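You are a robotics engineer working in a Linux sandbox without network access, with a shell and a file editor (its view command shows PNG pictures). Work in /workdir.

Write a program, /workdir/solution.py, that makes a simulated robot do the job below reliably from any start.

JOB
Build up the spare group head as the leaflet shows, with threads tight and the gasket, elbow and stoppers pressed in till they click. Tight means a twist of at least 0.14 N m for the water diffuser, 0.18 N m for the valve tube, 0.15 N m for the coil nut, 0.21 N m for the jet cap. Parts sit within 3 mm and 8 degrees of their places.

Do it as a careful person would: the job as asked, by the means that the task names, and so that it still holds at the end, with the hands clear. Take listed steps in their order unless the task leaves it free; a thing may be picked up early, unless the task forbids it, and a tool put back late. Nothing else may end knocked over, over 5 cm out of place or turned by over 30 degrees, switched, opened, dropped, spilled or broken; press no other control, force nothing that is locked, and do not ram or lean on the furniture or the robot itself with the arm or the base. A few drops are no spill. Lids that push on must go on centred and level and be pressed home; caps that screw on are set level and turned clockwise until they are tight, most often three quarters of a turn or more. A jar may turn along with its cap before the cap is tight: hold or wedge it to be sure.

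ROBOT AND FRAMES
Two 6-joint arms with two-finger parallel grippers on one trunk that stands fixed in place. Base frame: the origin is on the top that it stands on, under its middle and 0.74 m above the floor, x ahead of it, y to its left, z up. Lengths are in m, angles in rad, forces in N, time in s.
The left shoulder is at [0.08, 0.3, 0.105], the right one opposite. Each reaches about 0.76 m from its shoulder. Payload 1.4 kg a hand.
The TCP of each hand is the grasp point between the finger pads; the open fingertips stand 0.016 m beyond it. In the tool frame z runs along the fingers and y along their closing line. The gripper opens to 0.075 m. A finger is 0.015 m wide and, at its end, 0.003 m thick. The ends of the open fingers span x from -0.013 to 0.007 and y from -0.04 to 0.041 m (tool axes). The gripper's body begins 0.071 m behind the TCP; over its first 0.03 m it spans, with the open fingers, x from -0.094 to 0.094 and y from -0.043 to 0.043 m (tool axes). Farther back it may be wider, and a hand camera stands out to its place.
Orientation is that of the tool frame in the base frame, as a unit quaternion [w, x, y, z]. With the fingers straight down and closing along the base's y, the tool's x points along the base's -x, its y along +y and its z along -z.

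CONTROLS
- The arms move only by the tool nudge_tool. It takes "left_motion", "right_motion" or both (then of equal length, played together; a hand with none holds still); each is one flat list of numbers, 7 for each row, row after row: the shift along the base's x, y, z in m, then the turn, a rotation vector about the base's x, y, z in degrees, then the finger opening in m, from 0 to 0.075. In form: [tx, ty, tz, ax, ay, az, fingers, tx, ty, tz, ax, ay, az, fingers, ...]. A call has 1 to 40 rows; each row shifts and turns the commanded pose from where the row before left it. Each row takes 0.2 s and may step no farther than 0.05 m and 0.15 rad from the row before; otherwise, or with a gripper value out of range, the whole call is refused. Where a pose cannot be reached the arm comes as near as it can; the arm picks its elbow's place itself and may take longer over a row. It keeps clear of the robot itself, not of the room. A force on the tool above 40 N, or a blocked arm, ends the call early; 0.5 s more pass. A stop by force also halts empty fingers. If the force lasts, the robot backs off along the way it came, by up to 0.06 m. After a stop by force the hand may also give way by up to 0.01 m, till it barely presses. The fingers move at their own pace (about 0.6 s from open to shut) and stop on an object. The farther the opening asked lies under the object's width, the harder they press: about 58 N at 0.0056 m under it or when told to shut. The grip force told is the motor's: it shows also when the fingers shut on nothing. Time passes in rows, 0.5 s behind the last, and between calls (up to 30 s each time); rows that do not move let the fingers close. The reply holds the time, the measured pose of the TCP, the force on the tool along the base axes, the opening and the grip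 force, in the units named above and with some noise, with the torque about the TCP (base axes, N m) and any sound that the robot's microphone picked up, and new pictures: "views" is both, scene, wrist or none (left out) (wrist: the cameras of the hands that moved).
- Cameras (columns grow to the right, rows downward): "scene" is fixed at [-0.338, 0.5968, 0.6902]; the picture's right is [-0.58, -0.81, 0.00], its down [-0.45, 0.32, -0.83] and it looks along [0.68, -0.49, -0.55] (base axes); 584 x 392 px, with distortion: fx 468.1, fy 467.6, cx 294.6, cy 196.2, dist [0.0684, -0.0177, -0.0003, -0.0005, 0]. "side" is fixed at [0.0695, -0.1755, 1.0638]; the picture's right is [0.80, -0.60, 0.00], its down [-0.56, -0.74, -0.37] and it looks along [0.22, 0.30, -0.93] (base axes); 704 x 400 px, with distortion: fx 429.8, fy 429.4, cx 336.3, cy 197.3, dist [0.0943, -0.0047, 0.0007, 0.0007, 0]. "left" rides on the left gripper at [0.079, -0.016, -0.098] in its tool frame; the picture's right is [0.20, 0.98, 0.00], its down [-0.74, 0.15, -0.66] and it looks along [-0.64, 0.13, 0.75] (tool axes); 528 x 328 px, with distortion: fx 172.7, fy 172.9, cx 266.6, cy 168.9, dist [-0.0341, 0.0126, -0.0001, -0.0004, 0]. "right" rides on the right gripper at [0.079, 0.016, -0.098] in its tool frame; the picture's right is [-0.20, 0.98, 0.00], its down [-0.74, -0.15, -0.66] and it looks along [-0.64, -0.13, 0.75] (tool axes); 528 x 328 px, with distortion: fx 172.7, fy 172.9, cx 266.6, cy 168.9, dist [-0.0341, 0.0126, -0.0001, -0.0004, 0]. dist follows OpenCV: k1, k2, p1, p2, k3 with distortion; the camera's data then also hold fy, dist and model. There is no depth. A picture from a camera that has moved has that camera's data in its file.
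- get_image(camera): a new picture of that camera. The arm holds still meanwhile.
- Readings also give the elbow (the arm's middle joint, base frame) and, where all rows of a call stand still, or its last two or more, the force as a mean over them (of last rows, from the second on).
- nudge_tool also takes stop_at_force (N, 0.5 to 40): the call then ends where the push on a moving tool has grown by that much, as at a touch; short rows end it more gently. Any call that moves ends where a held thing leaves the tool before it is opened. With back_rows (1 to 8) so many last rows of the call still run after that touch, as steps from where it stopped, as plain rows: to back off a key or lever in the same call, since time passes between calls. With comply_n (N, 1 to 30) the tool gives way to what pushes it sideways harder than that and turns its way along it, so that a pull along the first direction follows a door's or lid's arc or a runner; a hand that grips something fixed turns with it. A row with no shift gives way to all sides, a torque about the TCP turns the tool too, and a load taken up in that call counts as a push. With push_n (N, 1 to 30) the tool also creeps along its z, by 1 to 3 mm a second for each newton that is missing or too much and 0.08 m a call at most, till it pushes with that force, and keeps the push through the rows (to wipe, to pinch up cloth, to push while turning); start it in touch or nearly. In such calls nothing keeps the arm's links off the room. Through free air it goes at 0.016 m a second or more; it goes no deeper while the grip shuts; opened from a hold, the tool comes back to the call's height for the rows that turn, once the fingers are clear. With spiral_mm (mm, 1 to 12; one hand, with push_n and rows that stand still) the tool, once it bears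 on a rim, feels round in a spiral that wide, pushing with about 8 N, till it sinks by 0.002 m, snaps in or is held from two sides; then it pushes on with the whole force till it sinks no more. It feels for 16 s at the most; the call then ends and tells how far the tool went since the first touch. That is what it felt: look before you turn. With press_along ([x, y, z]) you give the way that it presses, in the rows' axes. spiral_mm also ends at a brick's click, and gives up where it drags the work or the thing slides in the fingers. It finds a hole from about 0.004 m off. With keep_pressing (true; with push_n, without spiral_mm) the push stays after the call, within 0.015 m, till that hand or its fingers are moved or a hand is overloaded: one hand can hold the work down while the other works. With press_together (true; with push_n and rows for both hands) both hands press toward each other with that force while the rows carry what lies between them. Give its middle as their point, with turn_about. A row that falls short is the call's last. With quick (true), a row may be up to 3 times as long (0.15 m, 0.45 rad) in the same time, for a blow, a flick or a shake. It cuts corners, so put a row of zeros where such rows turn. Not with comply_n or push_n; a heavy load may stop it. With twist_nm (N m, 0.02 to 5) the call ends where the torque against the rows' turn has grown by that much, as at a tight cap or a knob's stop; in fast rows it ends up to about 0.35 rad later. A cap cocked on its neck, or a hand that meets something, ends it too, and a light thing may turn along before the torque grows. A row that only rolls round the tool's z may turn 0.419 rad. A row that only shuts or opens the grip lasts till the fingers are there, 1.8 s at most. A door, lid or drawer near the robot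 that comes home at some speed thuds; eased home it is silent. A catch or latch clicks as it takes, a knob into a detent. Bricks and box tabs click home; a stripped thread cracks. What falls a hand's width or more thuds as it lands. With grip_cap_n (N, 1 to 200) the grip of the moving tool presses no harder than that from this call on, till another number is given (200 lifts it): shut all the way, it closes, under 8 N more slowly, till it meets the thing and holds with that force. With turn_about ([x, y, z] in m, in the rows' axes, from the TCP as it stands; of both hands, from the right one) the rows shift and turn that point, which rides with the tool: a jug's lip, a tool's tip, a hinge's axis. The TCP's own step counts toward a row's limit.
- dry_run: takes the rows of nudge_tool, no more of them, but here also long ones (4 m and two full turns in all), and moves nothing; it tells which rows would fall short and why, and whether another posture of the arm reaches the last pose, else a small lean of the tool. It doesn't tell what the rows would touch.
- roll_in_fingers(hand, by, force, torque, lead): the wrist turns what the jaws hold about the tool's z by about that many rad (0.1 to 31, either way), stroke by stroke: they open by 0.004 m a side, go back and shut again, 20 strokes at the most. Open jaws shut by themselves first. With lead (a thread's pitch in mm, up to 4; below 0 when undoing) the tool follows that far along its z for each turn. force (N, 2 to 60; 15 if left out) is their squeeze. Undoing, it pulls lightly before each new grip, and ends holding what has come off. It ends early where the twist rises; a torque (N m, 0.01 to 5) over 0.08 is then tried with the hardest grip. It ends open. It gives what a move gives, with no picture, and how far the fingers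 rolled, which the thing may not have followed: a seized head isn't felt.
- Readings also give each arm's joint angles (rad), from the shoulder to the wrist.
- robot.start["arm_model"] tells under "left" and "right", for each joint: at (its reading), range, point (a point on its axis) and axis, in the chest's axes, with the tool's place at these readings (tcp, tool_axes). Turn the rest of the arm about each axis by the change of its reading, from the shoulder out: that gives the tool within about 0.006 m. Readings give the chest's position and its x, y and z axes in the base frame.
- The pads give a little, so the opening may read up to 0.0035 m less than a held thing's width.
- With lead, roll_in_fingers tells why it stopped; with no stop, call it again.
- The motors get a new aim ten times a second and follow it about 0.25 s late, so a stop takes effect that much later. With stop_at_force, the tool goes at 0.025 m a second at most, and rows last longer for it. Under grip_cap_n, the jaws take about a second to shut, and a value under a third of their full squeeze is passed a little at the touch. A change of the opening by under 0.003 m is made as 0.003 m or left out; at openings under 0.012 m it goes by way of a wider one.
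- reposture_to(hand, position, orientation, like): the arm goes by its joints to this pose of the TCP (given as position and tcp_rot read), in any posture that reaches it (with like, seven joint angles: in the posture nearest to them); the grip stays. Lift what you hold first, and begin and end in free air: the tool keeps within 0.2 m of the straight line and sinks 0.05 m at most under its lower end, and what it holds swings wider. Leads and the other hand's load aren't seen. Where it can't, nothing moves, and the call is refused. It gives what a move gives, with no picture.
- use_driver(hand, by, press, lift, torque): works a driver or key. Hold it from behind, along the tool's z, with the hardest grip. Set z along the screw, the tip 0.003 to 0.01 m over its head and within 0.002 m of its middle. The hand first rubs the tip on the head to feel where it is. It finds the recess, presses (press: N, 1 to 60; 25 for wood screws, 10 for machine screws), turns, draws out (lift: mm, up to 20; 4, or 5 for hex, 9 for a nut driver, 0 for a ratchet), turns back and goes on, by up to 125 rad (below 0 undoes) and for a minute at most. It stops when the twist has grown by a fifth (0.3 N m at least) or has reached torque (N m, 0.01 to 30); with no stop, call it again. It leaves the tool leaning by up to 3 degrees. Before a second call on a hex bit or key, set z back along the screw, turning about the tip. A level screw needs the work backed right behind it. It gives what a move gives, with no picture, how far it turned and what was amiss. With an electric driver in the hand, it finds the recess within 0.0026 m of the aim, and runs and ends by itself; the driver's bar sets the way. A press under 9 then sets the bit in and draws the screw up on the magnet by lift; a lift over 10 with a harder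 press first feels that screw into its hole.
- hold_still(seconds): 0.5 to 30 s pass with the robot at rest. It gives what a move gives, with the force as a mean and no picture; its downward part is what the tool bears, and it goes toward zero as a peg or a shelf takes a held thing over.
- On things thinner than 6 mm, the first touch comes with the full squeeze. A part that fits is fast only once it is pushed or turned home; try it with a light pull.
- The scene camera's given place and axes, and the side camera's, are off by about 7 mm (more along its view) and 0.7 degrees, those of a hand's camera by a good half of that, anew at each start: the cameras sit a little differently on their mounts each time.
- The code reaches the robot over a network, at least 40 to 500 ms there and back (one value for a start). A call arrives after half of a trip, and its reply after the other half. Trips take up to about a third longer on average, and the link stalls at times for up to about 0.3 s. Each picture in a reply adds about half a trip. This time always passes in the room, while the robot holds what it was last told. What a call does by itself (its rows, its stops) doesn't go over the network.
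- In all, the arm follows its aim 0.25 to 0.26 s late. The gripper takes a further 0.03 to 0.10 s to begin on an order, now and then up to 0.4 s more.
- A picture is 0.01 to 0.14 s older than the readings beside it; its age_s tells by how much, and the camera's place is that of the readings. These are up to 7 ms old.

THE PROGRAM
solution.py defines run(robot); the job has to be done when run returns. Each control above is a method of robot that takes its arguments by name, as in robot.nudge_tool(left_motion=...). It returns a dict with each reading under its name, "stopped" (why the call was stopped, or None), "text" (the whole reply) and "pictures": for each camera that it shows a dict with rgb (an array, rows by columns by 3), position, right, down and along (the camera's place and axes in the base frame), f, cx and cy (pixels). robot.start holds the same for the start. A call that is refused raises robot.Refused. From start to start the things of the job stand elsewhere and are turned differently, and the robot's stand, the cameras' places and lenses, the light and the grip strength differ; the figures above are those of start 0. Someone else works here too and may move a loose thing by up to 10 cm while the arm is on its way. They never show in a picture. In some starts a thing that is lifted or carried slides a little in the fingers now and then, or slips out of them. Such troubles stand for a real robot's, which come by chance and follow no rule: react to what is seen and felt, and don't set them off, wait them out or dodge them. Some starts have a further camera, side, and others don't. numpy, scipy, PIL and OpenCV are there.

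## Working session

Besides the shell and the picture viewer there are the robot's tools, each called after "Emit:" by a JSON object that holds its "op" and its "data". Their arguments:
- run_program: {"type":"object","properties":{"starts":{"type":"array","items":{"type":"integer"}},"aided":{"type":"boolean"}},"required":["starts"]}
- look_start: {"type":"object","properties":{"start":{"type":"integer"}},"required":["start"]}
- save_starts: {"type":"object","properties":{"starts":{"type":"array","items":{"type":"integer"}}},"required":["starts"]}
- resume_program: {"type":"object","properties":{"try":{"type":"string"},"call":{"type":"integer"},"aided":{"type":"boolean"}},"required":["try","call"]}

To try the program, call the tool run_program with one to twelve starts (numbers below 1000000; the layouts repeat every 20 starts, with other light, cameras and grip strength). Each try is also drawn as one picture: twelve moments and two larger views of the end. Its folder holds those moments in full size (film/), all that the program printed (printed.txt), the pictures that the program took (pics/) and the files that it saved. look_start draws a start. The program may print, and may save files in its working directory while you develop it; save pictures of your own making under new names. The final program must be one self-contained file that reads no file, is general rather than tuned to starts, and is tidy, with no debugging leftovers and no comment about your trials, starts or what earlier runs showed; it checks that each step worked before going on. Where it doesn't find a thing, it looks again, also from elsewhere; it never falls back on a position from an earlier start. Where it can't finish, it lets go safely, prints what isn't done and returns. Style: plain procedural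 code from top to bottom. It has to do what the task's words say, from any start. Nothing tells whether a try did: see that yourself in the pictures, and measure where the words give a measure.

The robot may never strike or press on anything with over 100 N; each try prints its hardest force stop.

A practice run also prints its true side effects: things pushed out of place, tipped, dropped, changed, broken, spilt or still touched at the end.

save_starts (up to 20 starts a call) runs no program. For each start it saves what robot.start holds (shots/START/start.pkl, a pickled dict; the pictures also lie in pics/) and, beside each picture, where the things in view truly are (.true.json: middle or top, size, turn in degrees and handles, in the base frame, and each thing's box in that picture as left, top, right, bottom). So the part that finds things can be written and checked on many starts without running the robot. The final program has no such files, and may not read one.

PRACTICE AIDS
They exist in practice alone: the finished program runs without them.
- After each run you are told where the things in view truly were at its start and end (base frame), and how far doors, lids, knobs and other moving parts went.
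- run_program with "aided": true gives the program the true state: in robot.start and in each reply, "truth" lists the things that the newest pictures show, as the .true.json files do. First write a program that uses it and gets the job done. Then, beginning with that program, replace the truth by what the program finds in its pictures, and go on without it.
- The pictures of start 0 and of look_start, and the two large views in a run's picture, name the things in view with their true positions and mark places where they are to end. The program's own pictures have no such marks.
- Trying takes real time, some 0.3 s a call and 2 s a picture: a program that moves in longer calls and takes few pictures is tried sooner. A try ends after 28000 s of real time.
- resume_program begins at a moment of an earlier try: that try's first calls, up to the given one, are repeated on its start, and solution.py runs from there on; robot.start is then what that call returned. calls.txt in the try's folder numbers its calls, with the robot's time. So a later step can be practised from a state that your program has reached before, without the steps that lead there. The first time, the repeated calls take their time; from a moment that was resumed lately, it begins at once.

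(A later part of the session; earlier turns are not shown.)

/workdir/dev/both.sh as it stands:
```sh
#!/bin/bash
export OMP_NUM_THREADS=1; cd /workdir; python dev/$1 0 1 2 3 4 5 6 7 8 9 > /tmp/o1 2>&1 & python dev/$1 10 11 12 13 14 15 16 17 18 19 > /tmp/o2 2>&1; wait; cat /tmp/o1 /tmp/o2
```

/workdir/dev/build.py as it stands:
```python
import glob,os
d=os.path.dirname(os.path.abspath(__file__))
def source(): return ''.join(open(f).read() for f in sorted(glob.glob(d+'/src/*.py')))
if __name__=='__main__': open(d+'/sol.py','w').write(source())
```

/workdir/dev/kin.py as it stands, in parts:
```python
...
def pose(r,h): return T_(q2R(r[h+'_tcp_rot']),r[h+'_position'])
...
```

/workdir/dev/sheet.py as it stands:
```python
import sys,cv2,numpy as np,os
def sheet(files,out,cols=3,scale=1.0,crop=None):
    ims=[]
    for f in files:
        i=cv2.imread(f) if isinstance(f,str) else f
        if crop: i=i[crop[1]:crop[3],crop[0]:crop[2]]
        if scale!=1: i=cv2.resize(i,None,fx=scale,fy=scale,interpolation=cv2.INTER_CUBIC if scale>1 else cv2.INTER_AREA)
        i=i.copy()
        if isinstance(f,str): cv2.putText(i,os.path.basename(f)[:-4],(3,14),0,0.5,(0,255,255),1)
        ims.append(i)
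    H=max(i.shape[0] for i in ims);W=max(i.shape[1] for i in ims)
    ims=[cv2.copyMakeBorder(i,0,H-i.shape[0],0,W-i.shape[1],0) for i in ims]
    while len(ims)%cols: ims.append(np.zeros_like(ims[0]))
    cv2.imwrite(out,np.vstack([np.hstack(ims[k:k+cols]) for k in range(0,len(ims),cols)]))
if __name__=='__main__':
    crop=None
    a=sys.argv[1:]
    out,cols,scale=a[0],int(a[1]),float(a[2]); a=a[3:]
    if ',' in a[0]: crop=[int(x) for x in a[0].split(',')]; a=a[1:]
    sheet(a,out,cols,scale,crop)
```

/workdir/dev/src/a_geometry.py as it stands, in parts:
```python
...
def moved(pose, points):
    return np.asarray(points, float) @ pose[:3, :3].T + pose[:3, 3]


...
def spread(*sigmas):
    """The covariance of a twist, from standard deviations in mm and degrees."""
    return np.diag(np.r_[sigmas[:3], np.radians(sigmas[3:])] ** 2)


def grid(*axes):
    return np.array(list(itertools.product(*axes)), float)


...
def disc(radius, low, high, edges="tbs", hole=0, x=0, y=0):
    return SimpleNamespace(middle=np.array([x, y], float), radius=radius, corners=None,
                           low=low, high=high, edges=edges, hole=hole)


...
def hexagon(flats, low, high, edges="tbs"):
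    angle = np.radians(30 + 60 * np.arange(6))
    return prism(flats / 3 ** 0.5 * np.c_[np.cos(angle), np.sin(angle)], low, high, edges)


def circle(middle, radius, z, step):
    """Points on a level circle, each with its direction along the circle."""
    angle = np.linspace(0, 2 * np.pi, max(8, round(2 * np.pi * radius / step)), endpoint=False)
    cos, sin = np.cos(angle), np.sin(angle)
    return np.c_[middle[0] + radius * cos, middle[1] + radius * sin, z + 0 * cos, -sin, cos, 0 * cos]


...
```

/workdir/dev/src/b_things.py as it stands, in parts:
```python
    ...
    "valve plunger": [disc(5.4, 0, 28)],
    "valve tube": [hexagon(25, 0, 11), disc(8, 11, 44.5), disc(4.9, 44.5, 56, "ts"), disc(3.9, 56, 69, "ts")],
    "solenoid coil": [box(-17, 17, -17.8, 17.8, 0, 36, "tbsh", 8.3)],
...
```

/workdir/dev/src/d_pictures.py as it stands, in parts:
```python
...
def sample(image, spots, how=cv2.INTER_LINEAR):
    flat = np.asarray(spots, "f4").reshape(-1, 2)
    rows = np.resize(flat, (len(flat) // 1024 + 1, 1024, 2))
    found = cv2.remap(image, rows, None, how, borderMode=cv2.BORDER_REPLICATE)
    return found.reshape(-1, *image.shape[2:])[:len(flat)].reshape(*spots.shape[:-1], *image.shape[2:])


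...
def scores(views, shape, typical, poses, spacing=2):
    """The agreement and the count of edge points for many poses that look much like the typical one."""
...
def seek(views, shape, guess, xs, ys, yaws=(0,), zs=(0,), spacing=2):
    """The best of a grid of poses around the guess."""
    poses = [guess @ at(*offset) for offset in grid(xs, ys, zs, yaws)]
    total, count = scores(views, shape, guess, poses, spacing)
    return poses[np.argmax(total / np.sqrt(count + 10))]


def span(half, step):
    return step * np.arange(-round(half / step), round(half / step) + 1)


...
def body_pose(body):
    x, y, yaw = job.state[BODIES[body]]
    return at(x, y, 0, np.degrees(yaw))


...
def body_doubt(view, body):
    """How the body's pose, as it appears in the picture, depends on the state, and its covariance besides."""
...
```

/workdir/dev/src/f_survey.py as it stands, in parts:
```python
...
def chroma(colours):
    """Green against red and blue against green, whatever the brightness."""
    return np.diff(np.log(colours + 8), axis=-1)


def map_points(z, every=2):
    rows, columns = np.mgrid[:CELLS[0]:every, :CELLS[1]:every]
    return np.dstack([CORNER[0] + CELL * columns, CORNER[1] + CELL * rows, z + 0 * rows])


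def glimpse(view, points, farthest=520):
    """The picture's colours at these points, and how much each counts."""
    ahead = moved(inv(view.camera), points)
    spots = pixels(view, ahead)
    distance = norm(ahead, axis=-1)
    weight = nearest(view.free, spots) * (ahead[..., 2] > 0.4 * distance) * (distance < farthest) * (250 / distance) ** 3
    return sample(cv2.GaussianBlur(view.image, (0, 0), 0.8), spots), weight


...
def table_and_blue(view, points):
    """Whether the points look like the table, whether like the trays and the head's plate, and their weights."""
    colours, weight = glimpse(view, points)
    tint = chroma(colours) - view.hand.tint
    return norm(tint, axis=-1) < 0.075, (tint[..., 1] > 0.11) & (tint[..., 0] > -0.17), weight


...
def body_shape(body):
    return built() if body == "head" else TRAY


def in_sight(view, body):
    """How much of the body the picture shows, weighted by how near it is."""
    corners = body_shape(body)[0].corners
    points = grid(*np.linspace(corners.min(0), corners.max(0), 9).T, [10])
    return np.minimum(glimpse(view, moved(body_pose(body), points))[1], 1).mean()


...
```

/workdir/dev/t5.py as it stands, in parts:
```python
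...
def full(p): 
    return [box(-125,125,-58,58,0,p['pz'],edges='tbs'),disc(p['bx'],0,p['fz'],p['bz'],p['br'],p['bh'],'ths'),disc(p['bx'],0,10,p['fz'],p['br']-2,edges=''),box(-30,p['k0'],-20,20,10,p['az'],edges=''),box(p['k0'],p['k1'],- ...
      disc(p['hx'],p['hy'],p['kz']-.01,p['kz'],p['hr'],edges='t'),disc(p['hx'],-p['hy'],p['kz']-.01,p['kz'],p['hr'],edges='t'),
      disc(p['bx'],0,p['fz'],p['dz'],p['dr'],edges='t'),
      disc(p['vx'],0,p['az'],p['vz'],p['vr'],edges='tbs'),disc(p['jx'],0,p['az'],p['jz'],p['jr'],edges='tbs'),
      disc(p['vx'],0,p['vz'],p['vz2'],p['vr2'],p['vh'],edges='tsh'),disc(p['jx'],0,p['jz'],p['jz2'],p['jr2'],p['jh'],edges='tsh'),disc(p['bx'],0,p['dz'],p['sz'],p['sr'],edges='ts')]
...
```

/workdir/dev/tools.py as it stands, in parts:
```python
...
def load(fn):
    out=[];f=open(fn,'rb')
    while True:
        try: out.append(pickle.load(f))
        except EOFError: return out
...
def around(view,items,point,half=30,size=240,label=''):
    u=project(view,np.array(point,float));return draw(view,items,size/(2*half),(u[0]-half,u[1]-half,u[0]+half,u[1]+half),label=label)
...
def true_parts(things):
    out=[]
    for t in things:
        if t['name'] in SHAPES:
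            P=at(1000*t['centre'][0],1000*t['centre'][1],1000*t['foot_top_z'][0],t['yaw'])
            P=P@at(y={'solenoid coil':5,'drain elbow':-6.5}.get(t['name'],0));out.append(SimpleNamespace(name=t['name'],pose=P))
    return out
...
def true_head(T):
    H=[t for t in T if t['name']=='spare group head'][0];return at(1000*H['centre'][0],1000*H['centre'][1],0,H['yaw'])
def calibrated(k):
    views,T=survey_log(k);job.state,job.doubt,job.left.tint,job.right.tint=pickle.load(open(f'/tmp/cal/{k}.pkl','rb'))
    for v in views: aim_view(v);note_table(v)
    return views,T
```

View /tmp/a.png

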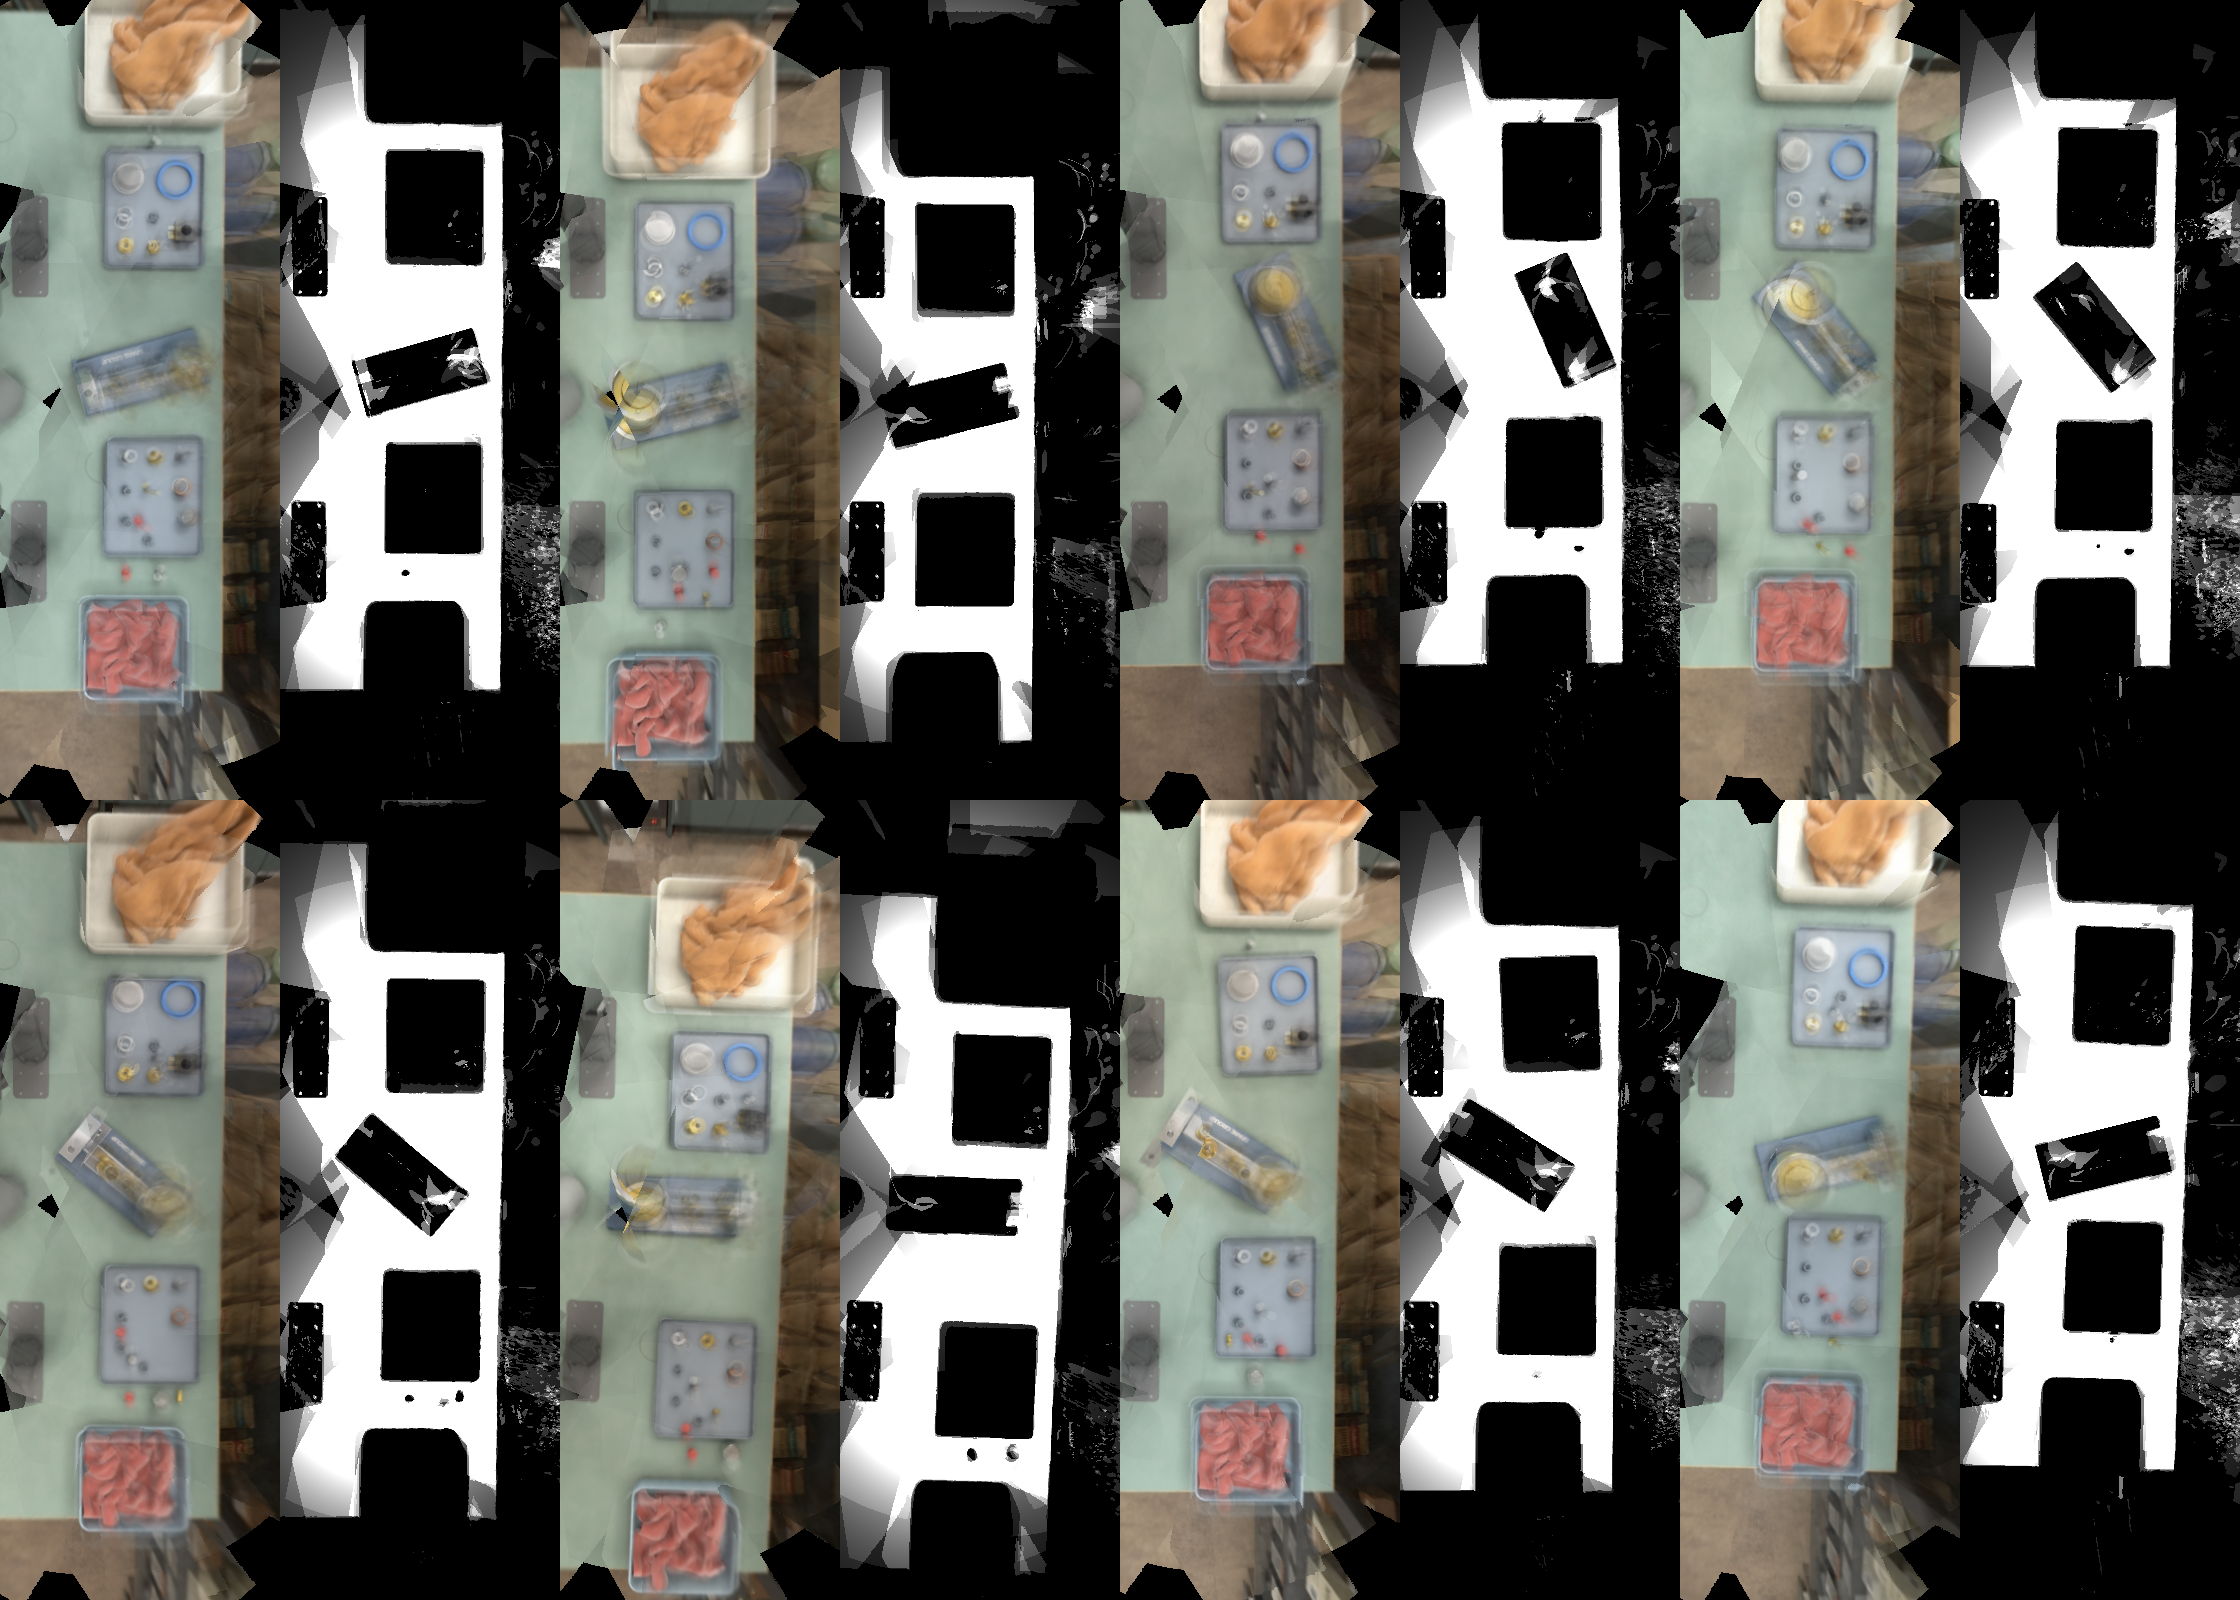

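```bash
cd /workdir; cat > dev/t22.py <<'EOF'
import sys; sys.path.insert(0,'/workdir/dev')
from tools import *
import matplotlib
ims=[]
for k in map(int,sys.argv[1:]):
    views,T=calibrated(k)
    for side,b in((1,'left tray'),(-1,'right tray')):
        y0=body_pose(b)[1,3]+side*100
        X,Y=np.meshgrid(np.arange(130,440,1.),y0+side*np.arange(0,260,1.));best=np.full(X.shape,1e9);H=0*X;RGB=np.zeros((*X.shape,3))
        vs=[v for v in views if v.hand.side==side]
        for z in range(0,130,3):
            P=np.dstack([X,Y,0*X+z]);cs,ws=zip(*[glimpse(v,P,450) for v in vs]);cs=np.array(cs);ws=np.minimum(np.array(ws),1)[...,None]
            cs2=np.array([c-cv2.GaussianBlur(c,(0,0),5) for c in cs]);m=(cs2*ws).sum(0)/(ws.sum(0)+1e-6);var=(((cs2-m)**2)*ws).sum((0,3));en=(cs2**2*ws).sum((0,3))
            c=cv2.GaussianBlur(var,(0,0),3)/(cv2.GaussianBlur(en,(0,0),3)+1)+((ws>0).sum(0)[...,0]<3)
            u=c<best;best[u]=c[u];H[u]=z;RGB[u]=((cs*ws).sum(0)/(ws.sum(0)+1e-6))[u]
        im=cv2.applyColorMap((H*2).astype('u1'),cv2.COLORMAP_JET)*(best<.55)[...,None].astype('u1')
        ims.append(np.hstack([im,RGB[...,::-1].astype('u1')]))
        print(k,side,[(d,int(np.median(H[d,130:200]))) for d in range(50,200,8)])
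sheet(ims,'/tmp/a.png',2)
EOF
sed -i '/matplotlib/d' dev/t22.py; python dev/t22.py 0 17 8
```

```text
0 1 [(50, 15), (58, 48), (66, 48), (74, 48), (82, 42), (90, 39), (98, 36), (106, 57), (114, 58), (122, 66), (130, 69), (138, 69), (146, 76), (154, 75), (162, 84), (170, 81), (178, 78), (186, 75), (194, 66)]
0 -1 [(50, 21), (58, 18), (66, 21), (74, 15), (82, 12), (90, 18), (98, 33), (106, 36), (114, 24), (122, 24), (130, 24), (138, 22), (146, 33), (154, 40), (162, 39), (170, 39), (178, 39), (186, 51), (194, 39)]
17 1 [(50, 21), (58, 102), (66, 0), (74, 45), (82, 36), (90, 24), (98, 33), (106, 39), (114, 57), (122, 60), (130, 63), (138, 66), (146, 67), (154, 60), (162, 66), (170, 72), (178, 75), (186, 45), (194, 58)]
17 -1 [(50, 24), (58, 25), (66, 108), (74, 99), (82, 57), (90, 12), (98, 6), (106, 33), (114, 33), (122, 30), (130, 27), (138, 36), (146, 39), (154, 36), (162, 40), (170, 42), (178, 42), (186, 36), (194, 42)]
8 1 [(50, 12), (58, 6), (66, 45), (74, 45), (82, 42), (90, 39), (98, 33), (106, 36), (114, 54), (122, 60), (130, 63), (138, 69), (146, 72), (154, 72), (162, 73), (170, 84), (178, 93), (186, 97), (194, 114)]
8 -1 [(50, 12), (58, 6), (66, 16), (74, 22), (82, 28), (90, 27), (98, 6), (106, 36), (114, 33), (122, 24), (130, 24), (138, 30), (146, 33), (154, 43), (162, 39), (170, 36), (178, 39), (186, 36), (194, 31)]
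```

View /tmp/a.png

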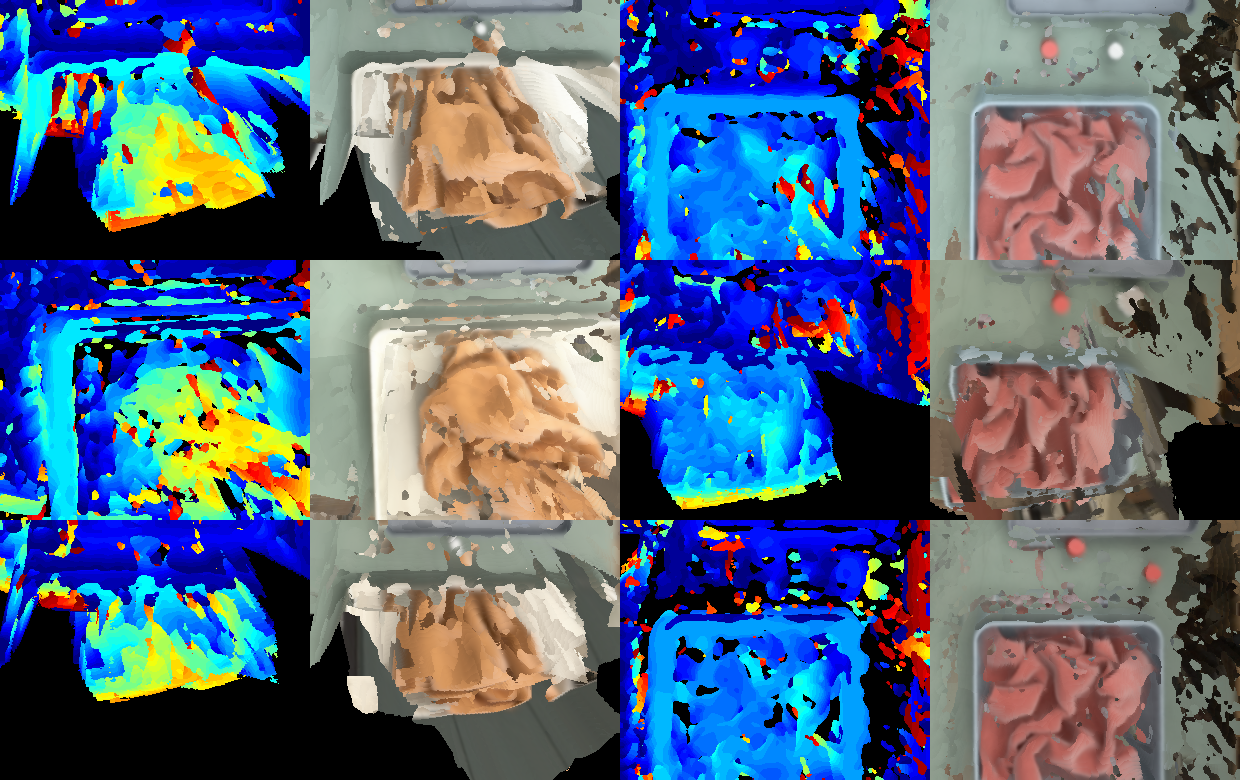

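```bash
cd /workdir; cat >> dev/src/f_survey.py <<'EOF'


def round_kernel(size):
    return cv2.getStructuringElement(cv2.MORPH_ELLIPSE, (size // CELL | 1,) * 2)


def within(body, points, grow=0):
    half = body_shape(body)[0].corners.max(0)
    return (np.abs(moved(inv(body_pose(body)), points)[..., :2]) < half + grow).all(-1)


def map_ground(views):
    """Maps the furniture: whatever else covers the table, and the bench that begins behind its far edge."""
    points, votes = map_points(0, 1), 0
    for view in views:
        table, _, weight = table_and_blue(view, points)
        votes += table * np.minimum(weight, 0.5)
    table = cv2.morphologyEx((votes > 0.3).astype("u1"), cv2.MORPH_OPEN, round_kernel(10))
    _, labels, sizes, _ = cv2.connectedComponentsWithStats(table)
    table = labels == 1 + sizes[1:, cv2.CC_STAT_AREA].argmax()
    x, y = points[..., 0], points[..., 1]
    ends = [np.median((x * table).max(1)[np.abs(y[:, 0] - middle) < 150]) for middle in (-200, 200)]
    beyond = x - np.mean(ends) - y * (ends[1] - ends[0]) / 400
    covered = ~table & (beyond < 0) & (x > 130) & ~np.any([within(body, points, 8) for body in BODIES], axis=0)
    covered = cv2.dilate(cv2.morphologyEx(covered.astype("u1"), cv2.MORPH_OPEN, round_kernel(50)), round_kernel(10))
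    inside = CELL * cv2.distanceTransform(covered, cv2.DIST_L2, 3)
    job.ground = np.maximum(covered * np.clip(38 + inside / 2, 48, 105), 400 * (beyond > 28)).astype("f4")
    job.bare = (job.ground == 0) & (beyond < 0) & (x > 110)


def steady(view):
    """Shifts the picture's camera so that the body that it shows best lies exactly where it is known to be."""
    body = max(BODIES, key=lambda body: in_sight(view, body))
    method = by_edges if body == "head" else by_colour
    found = fit([view], body_shape(body), body_pose(body), 2 * body_doubt(view, body)[1], (4, 3, 2), method=method)
    view.camera = body_pose(body) @ inv(found.pose) @ view.camera
EOF
cat >> dev/tools.py <<'EOF'
def local_truth(views,T):
    """True parts, moved into the estimated world by a shift per tray that fits best."""
    parts=true_parts(T);G=body_pose('head')@inv(true_head(T))
    for side in(1,-1):
        own=[p for p in parts if side*(p.pose[1,3]-body_pose('head')[1,3])>0];sh=grid(span(20,1.5),span(20,1.5));tot=0
        for p in own:
            p.pose=G@p.pose
            if p.name in('water diffuser','valve seal','blue gasket','coil nut','coil washer','copper ring'):
                tot=tot+scores(best_views(views,p.pose[:3,3]),SHAPES[p.name],p.pose,[at(*s)@p.pose for s in sh],4)[0]
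        for p in own: p.pose=at(*sh[tot.argmax()])@p.pose
    return parts
EOF
cat >> dev/src/f_survey.py <<'EOF'


def best_views(views, place, most=5):
    weights = [glimpse(view, place + grid([-12, 12], [-12, 12], [12]))[1].mean() for view in views]
    return [views[index] for index in np.argsort(weights)[::-1][:most] if weights[index] > 0.2]
EOF
python - <<'EOF'
p='/workdir/dev/src/f_survey.py';s=open(p).read()
s=s.replace("return sample(cv2.GaussianBlur(view.image, (0, 0), 0.8), spots), weight","return sample(view.image, spots), weight")
open(p,'w').write(s)
EOF
cat > dev/t23.py <<'EOF'
import sys; sys.path.insert(0,'/workdir/dev')
from tools import *
for k in map(int,sys.argv[1:]):
    views,T=calibrated(k);map_ground(views)
    for v in views: steady(v)
    parts=local_truth(views,T);out=[]
    for p in parts:
        S=SHAPES[p.name];vs=best_views(views,p.pose[:3,3]);g=seek(vs,S,p.pose,span(4,1),span(4,1))
        f=fit(vs,S,g,spread(2,2,.5,.3,.3,5));s=S[0];r=(s.hole+s.radius)/2 if s.hole else s.radius*(.75 if p.name=='valve tube' else .4)
        pts=moved(f.pose,circle(s.middle,r,s.high,1)[:,:3]);C=[]
        for v in vs:
            c,w=glimpse(v,pts);bg,w2=glimpse(v,moved(f.pose,circle(s.middle,s.radius+14,0,4)[:,:3]))
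            if (w>0).sum()>3: C.append(np.r_[np.median(chroma(c[w>0]),0)-v.hand.tint,np.log(np.median(c[w>0].mean(1))/np.median(bg[w2>0].mean(1)))])
        out.append((p.name,f.match,len(vs),np.array(C),f.pose,norm(f.pose[:2,3]-p.pose[:2,3])))
    pickle.dump((out,job.ground),open(f'/tmp/cal/p{k}.pkl','wb'))
EOF
dev/both.sh t23.py; cat > /tmp/x.py <<'EOF'
import sys; sys.path.insert(0,'/workdir/dev')
from tools import *
A=[pickle.load(open(f'/tmp/cal/p{k}.pkl','rb')) for k in range(20)]
for n in SHAPES:
    R=[r for a in A for r in a[0] if r[0]==n];m=np.array([r[1] for r in R]);C=np.array([np.median(r[3],0) for r in R]);a=np.vstack([r[3] for r in R])
    print('%-15s'%n,len(R),'m',np.percentile(m,[0,10,50]),'nv',min(r[2] for r in R),'d%.1f'%max(r[5] for r in R),'med',np.median(C,0),'min',C.min(0),'max',C.max(0),'single sd',a.std(0))
sheet([cv2.applyColorMap(np.clip(a[1][::-2,100::2]*2,0,255).astype('u1'),cv2.COLORMAP_JET) for a in A],'/tmp/a.png',10)
EOF
python /tmp/x.py
```

```text
water diffuser  20 m [0.48 0.58 0.64] nv 5 d1.5 med [-0.21 -0.43  0.19] min [-0.25 -0.5   0.04] max [-0.09  0.08  0.47] single sd [0.08 0.26 0.17]
shower cup      20 m [0.45 0.47 0.55] nv 5 d1.6 med [-0.11  0.07  0.21] min [-0.12  0.05 -0.04] max [-0.09  0.09  0.43] single sd [0.01 0.02 0.18]
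blue gasket     20 m [0.62 0.65 0.68] nv 5 d1.8 med [0.2  0.37 0.08] min [0.16 0.29 0.02] max [0.22 0.42 0.15] single sd [0.03 0.04 0.05]
flow jet        20 m [0.01 0.21 0.38] nv 5 d6.3 med [-0.24 -0.4   0.03] min [-0.26 -0.46 -0.21] max [-0.   -0.01  0.42] single sd [0.07 0.15 0.2 ]
jet strainer    20 m [0.4 0.4 0.5] nv 5 d5.7 med [-0.11  0.07  0.38] min [-0.14  0.03  0.05] max [-0.06  0.09  0.48] single sd [0.02 0.02 0.15]
copper ring     20 m [0.53 0.54 0.56] nv 5 d3.0 med [-0.35 -0.08 -0.1 ] min [-0.41 -0.13 -0.16] max [-0.14  0.02  0.45] single sd [0.09 0.07 0.2 ]
jet cap         20 m [0.25 0.28 0.3 ] nv 5 d5.8 med [-0.13  0.04  0.14] min [-0.21 -0.05 -0.11] max [-0.11  0.07  0.4 ] single sd [0.04 0.05 0.27]
valve seal      20 m [0.6  0.69 0.73] nv 5 d1.3 med [-0.1   0.08  0.37] min [-0.13  0.06  0.26] max [-0.08  0.1   0.53] single sd [0.01 0.01 0.1 ]
valve plunger   20 m [0.29 0.32 0.41] nv 4 d2.7 med [-0.1   0.08  0.38] min [-0.13  0.06  0.25] max [-0.08  0.11  0.57] single sd [0.01 0.02 0.11]
valve tube      20 m [0.29 0.3  0.35] nv 5 d1.4 med [-0.22 -0.34  0.02] min [-0.25 -0.39 -0.13] max [-0.11  0.02  0.17] single sd [0.06 0.17 0.14]
solenoid coil   20 m [0.42 0.44 0.49] nv 5 d1.6 med [-0.11  0.07 -0.22] min [-0.12  0.06 -0.33] max [-0.1   0.08 -0.14] single sd [0.01 0.01 0.11]
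coil washer     20 m [0.53 0.58 0.66] nv 5 d1.2 med [-0.11  0.07  0.33] min [-0.12  0.06  0.18] max [-0.09  0.08  0.49] single sd [0.01 0.01 0.12]
coil nut        20 m [0.49 0.54 0.62] nv 5 d1.3 med [-0.22 -0.37  0.14] min [-0.28 -0.48 -0.2 ] max [-0.09 -0.18  0.34] single sd [0.08 0.22 0.26]
drain elbow     20 m [0.27 0.28 0.34] nv 5 d1.8 med [-0.09  0.08  0.14] min [-0.1   0.08  0.1 ] max [-0.08  0.09  0.16] single sd [0.01 0.   0.04]
red stopper     22 m [0.48 0.59 0.64] nv 5 d2.8 med [-0.74  0.03  0.02] min [-0.79  0.02 -0.07] max [-0.64  0.04  0.08] single sd [0.07 0.01 0.05]
```

View /tmp/a.png

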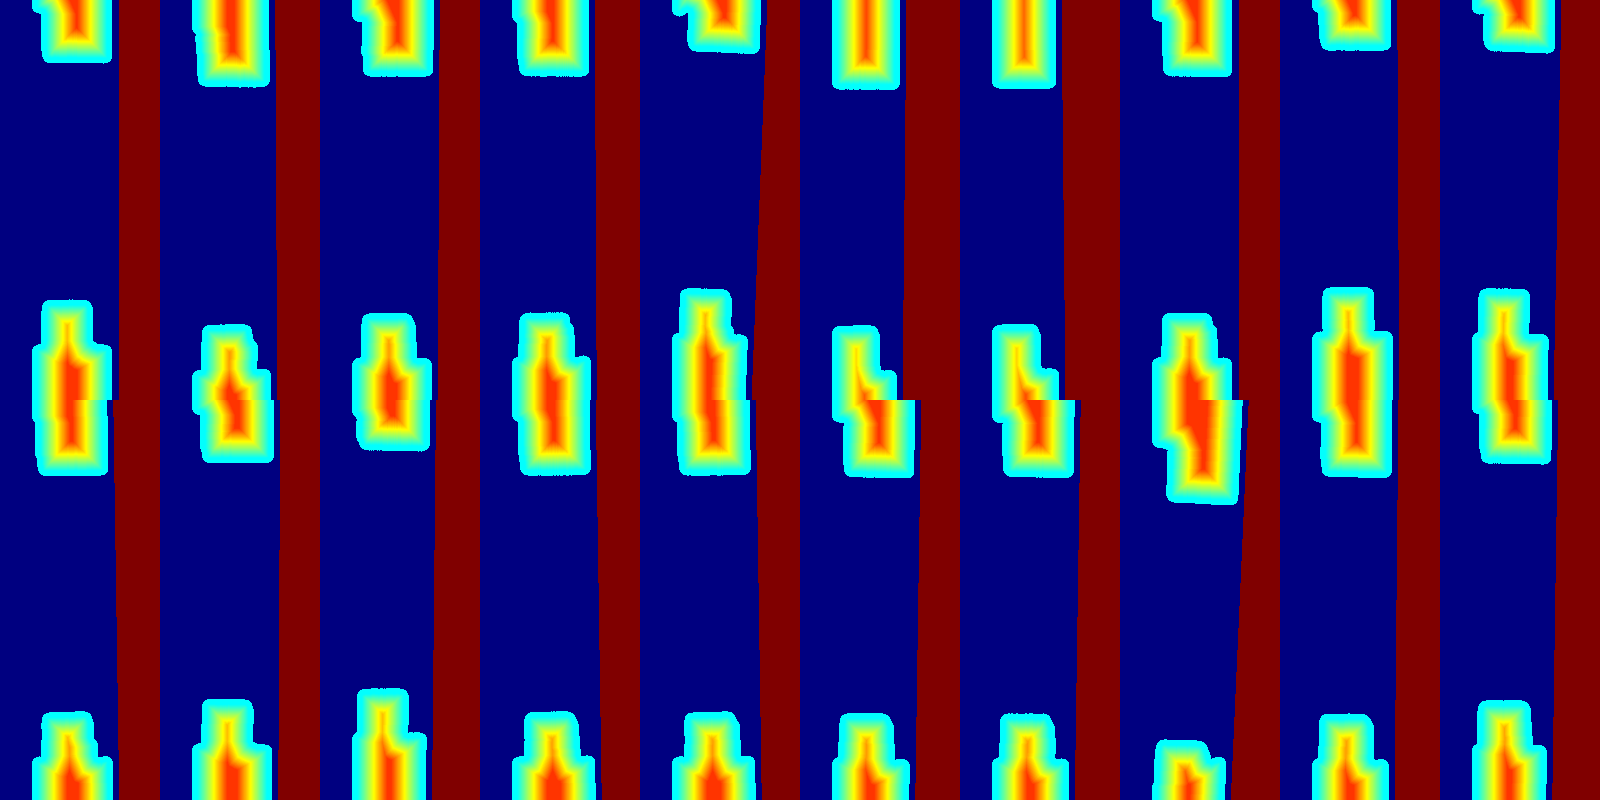

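```bash
cd /workdir; cat > /tmp/x.py <<'EOF'
import sys; sys.path.insert(0,'/workdir/dev')
from tools import *
import collections
ims=[]
for run in sorted(glob.glob('/workdir/runs/0*/log.pkl'))[:0]: pass
for k in (0,3,6,9):
    views,T=calibrated(k)
    for v in views: steady(v)
    out=pickle.load(open(f'/tmp/cal/p{k}.pkl','rb'))[0]
    for n in('jet cap','drain elbow','solenoid coil','valve tube'):
        P=[r for r in out if r[0]==n][0][4];vs=best_views(views,P[:3,3])
        for v in vs[:2]: ims.append(around(v,[(SHAPES[n],P)] if k<4 else [],moved(P,[0,0,14]),28,230))
sheet(ims,'/tmp/a.png',8)
EOF
python /tmp/x.py
```

```text
(no output)
```

View /tmp/a.png

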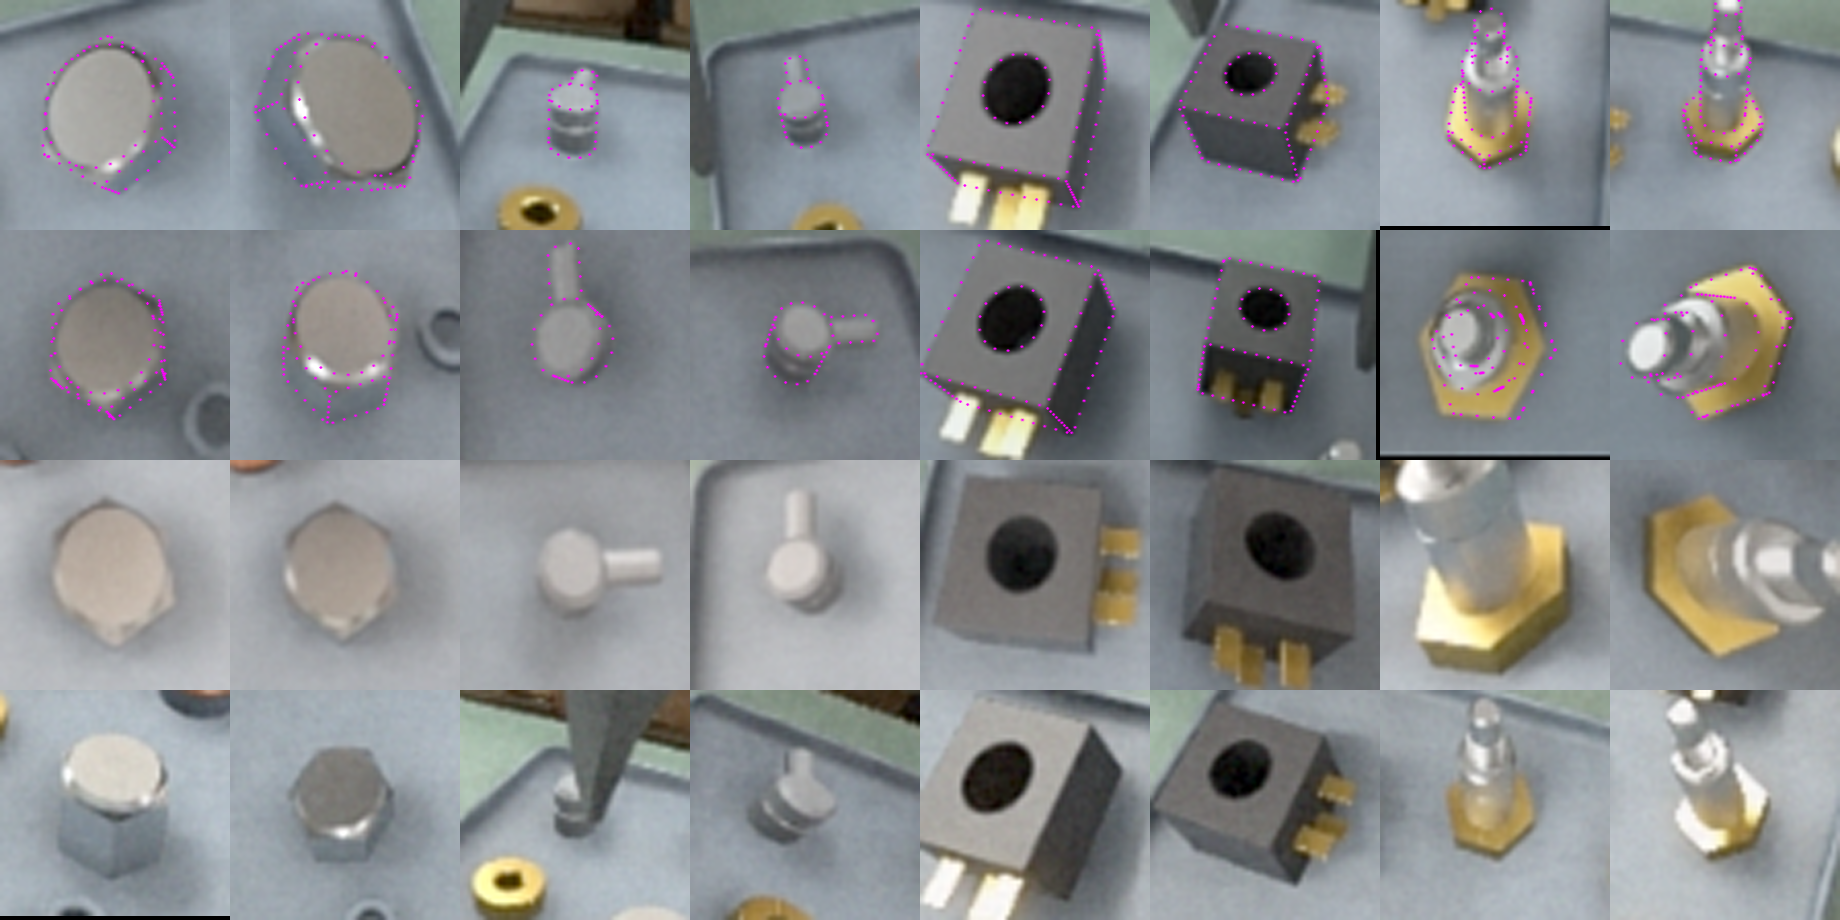

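```bash
cd /workdir; cat > dev/t24.py <<'EOF'
import sys; sys.path.insert(0,'/workdir/dev')
from tools import *
n=sys.argv[1]
M={'drain elbow':(lambda p:[disc(p[0],p[2],p[1],'ts'),disc(p[3],0,p[2],'bs'),box(-p[4],p[4],7,p[5],p[6]-3,p[6],'t')],[7.3,21,8,8.3,3.3,21.5,16]),
 'jet cap':(lambda p:[hexagon(p[0],0,p[1],'bs'),disc(p[2],p[1],p[3],'t')],[29,22,13.3,26]),
 'solenoid coil':(lambda p:[box(-p[0],p[0],-p[1],p[1],0,36,'tbsh',p[2]),box(p[3],p[4],-p[5],-18,p[6]-1,p[6],'t'),box(-p[4],-p[3],-p[5],-18,p[6]-1,p[6],'t'),box(-3,3,-p[5],-18,p[7]-1,p[7],'t')],[17,17.8,8.3,4.5,11,28,22,10]),
 'valve tube':(lambda p:[hexagon(p[0],0,p[1]),disc(p[2],p[1],p[3],'ts'),disc(p[4],p[3],p[5],'ts'),disc(p[6],p[5],p[7],'ts')],[25,11,8,44.5,4.9,56,3.9,69])}
f,p=M[n];p=np.array(p,float);D=[]
for k in range(0,20):
    views,T=calibrated(k);P=[r for r in pickle.load(open(f'/tmp/cal/p{k}.pkl','rb'))[0] if r[0]==n][0][4]
    vs=best_views(views,P[:3,3],3)
    for v in vs: steady(v);v.table=None;D.append([v,P])
def refit_all():
    S=f(p)
    for d in D: d[1]=fit([d[0]],S,d[1],spread(1,1,.3,.1,.1,2),(2,1.5,1.5)).pose
def obj(p):
    S=f(p);r=np.array([np.ravel(scores([v],S,P,[P],1)) for v,P in D]);return r[:,0].sum()/r[:,1].sum()
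for it in range(4):
    refit_all()
    for i in range(len(p)):
        ds=np.array([-6,-4,-2,-1,-.5,-.25,0,.25,.5,1,2,4,6]) if it==0 and p[i]>9 else np.array([-1,-.5,-.25,0,.25,.5,1]);p[i]+=ds[np.argmax([obj(p+d*np.eye(len(p))[i]) for d in ds])]
    print(n,p,'%.3f'%obj(p),flush=True)
sheet([around(v,[(f(p),P)],moved(P,[0,0,14]),28,200) for v,P in D[:27:3]],'/tmp/%s.png'%n.split()[1],9)
EOF
export OMP_NUM_THREADS=1; (python dev/t24.py "drain elbow"; python dev/t24.py "valve tube") & python dev/t24.py "jet cap"; python dev/t24.py "solenoid coil"; wait; python -c "
import cv2,numpy as np
cv2.imwrite('/tmp/a.png',np.vstack([cv2.imread('/tmp/%s.png'%n) for n in('elbow','cap','coil','tube')]))"
```

```text
jet cap [29.25 16.   12.8  26.25] 0.342
drain elbow [ 7.05 20.75  9.    8.55  2.8  22.5  17.  ] 0.405
jet cap [29.25 15.   12.55 26.25] 0.365
jet cap [29.25 14.   12.55 26.25] 0.372
drain elbow [ 6.8  20.5  10.    8.55  2.8  22.25 17.25] 0.424
jet cap [29.25 13.   12.3  26.5 ] 0.378
drain elbow [ 6.8  20.5  11.    8.55  2.8  22.   17.5 ] 0.433
drain elbow [ 6.8  20.75 12.    8.8   2.8  21.75 17.75] 0.437
solenoid coil [17.   17.8   8.3   4.75 11.25 28.25 21.   10.25] 0.511
valve tube [25.5  10.    7.75 44.5   3.9  58.    4.15 69.  ] 0.385
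solenoid coil [17.   17.8   8.3   4.75 11.5  28.25 20.5  10.25] 0.514
valve tube [25.5   9.75  7.75 44.25  3.4  58.    4.15 68.75] 0.404
solenoid coil [17.   17.8   8.3   4.75 11.5  28.25 20.25 10.  ] 0.515
valve tube [25.75  9.75  7.75 44.    3.15 58.    4.15 68.75] 0.409
solenoid coil [17.   17.8   8.3   4.75 11.5  28.25 20.25 10.  ] 0.515
valve tube [25.75  9.5   8.   44.    3.15 58.25  4.15 68.5 ] 0.410
```

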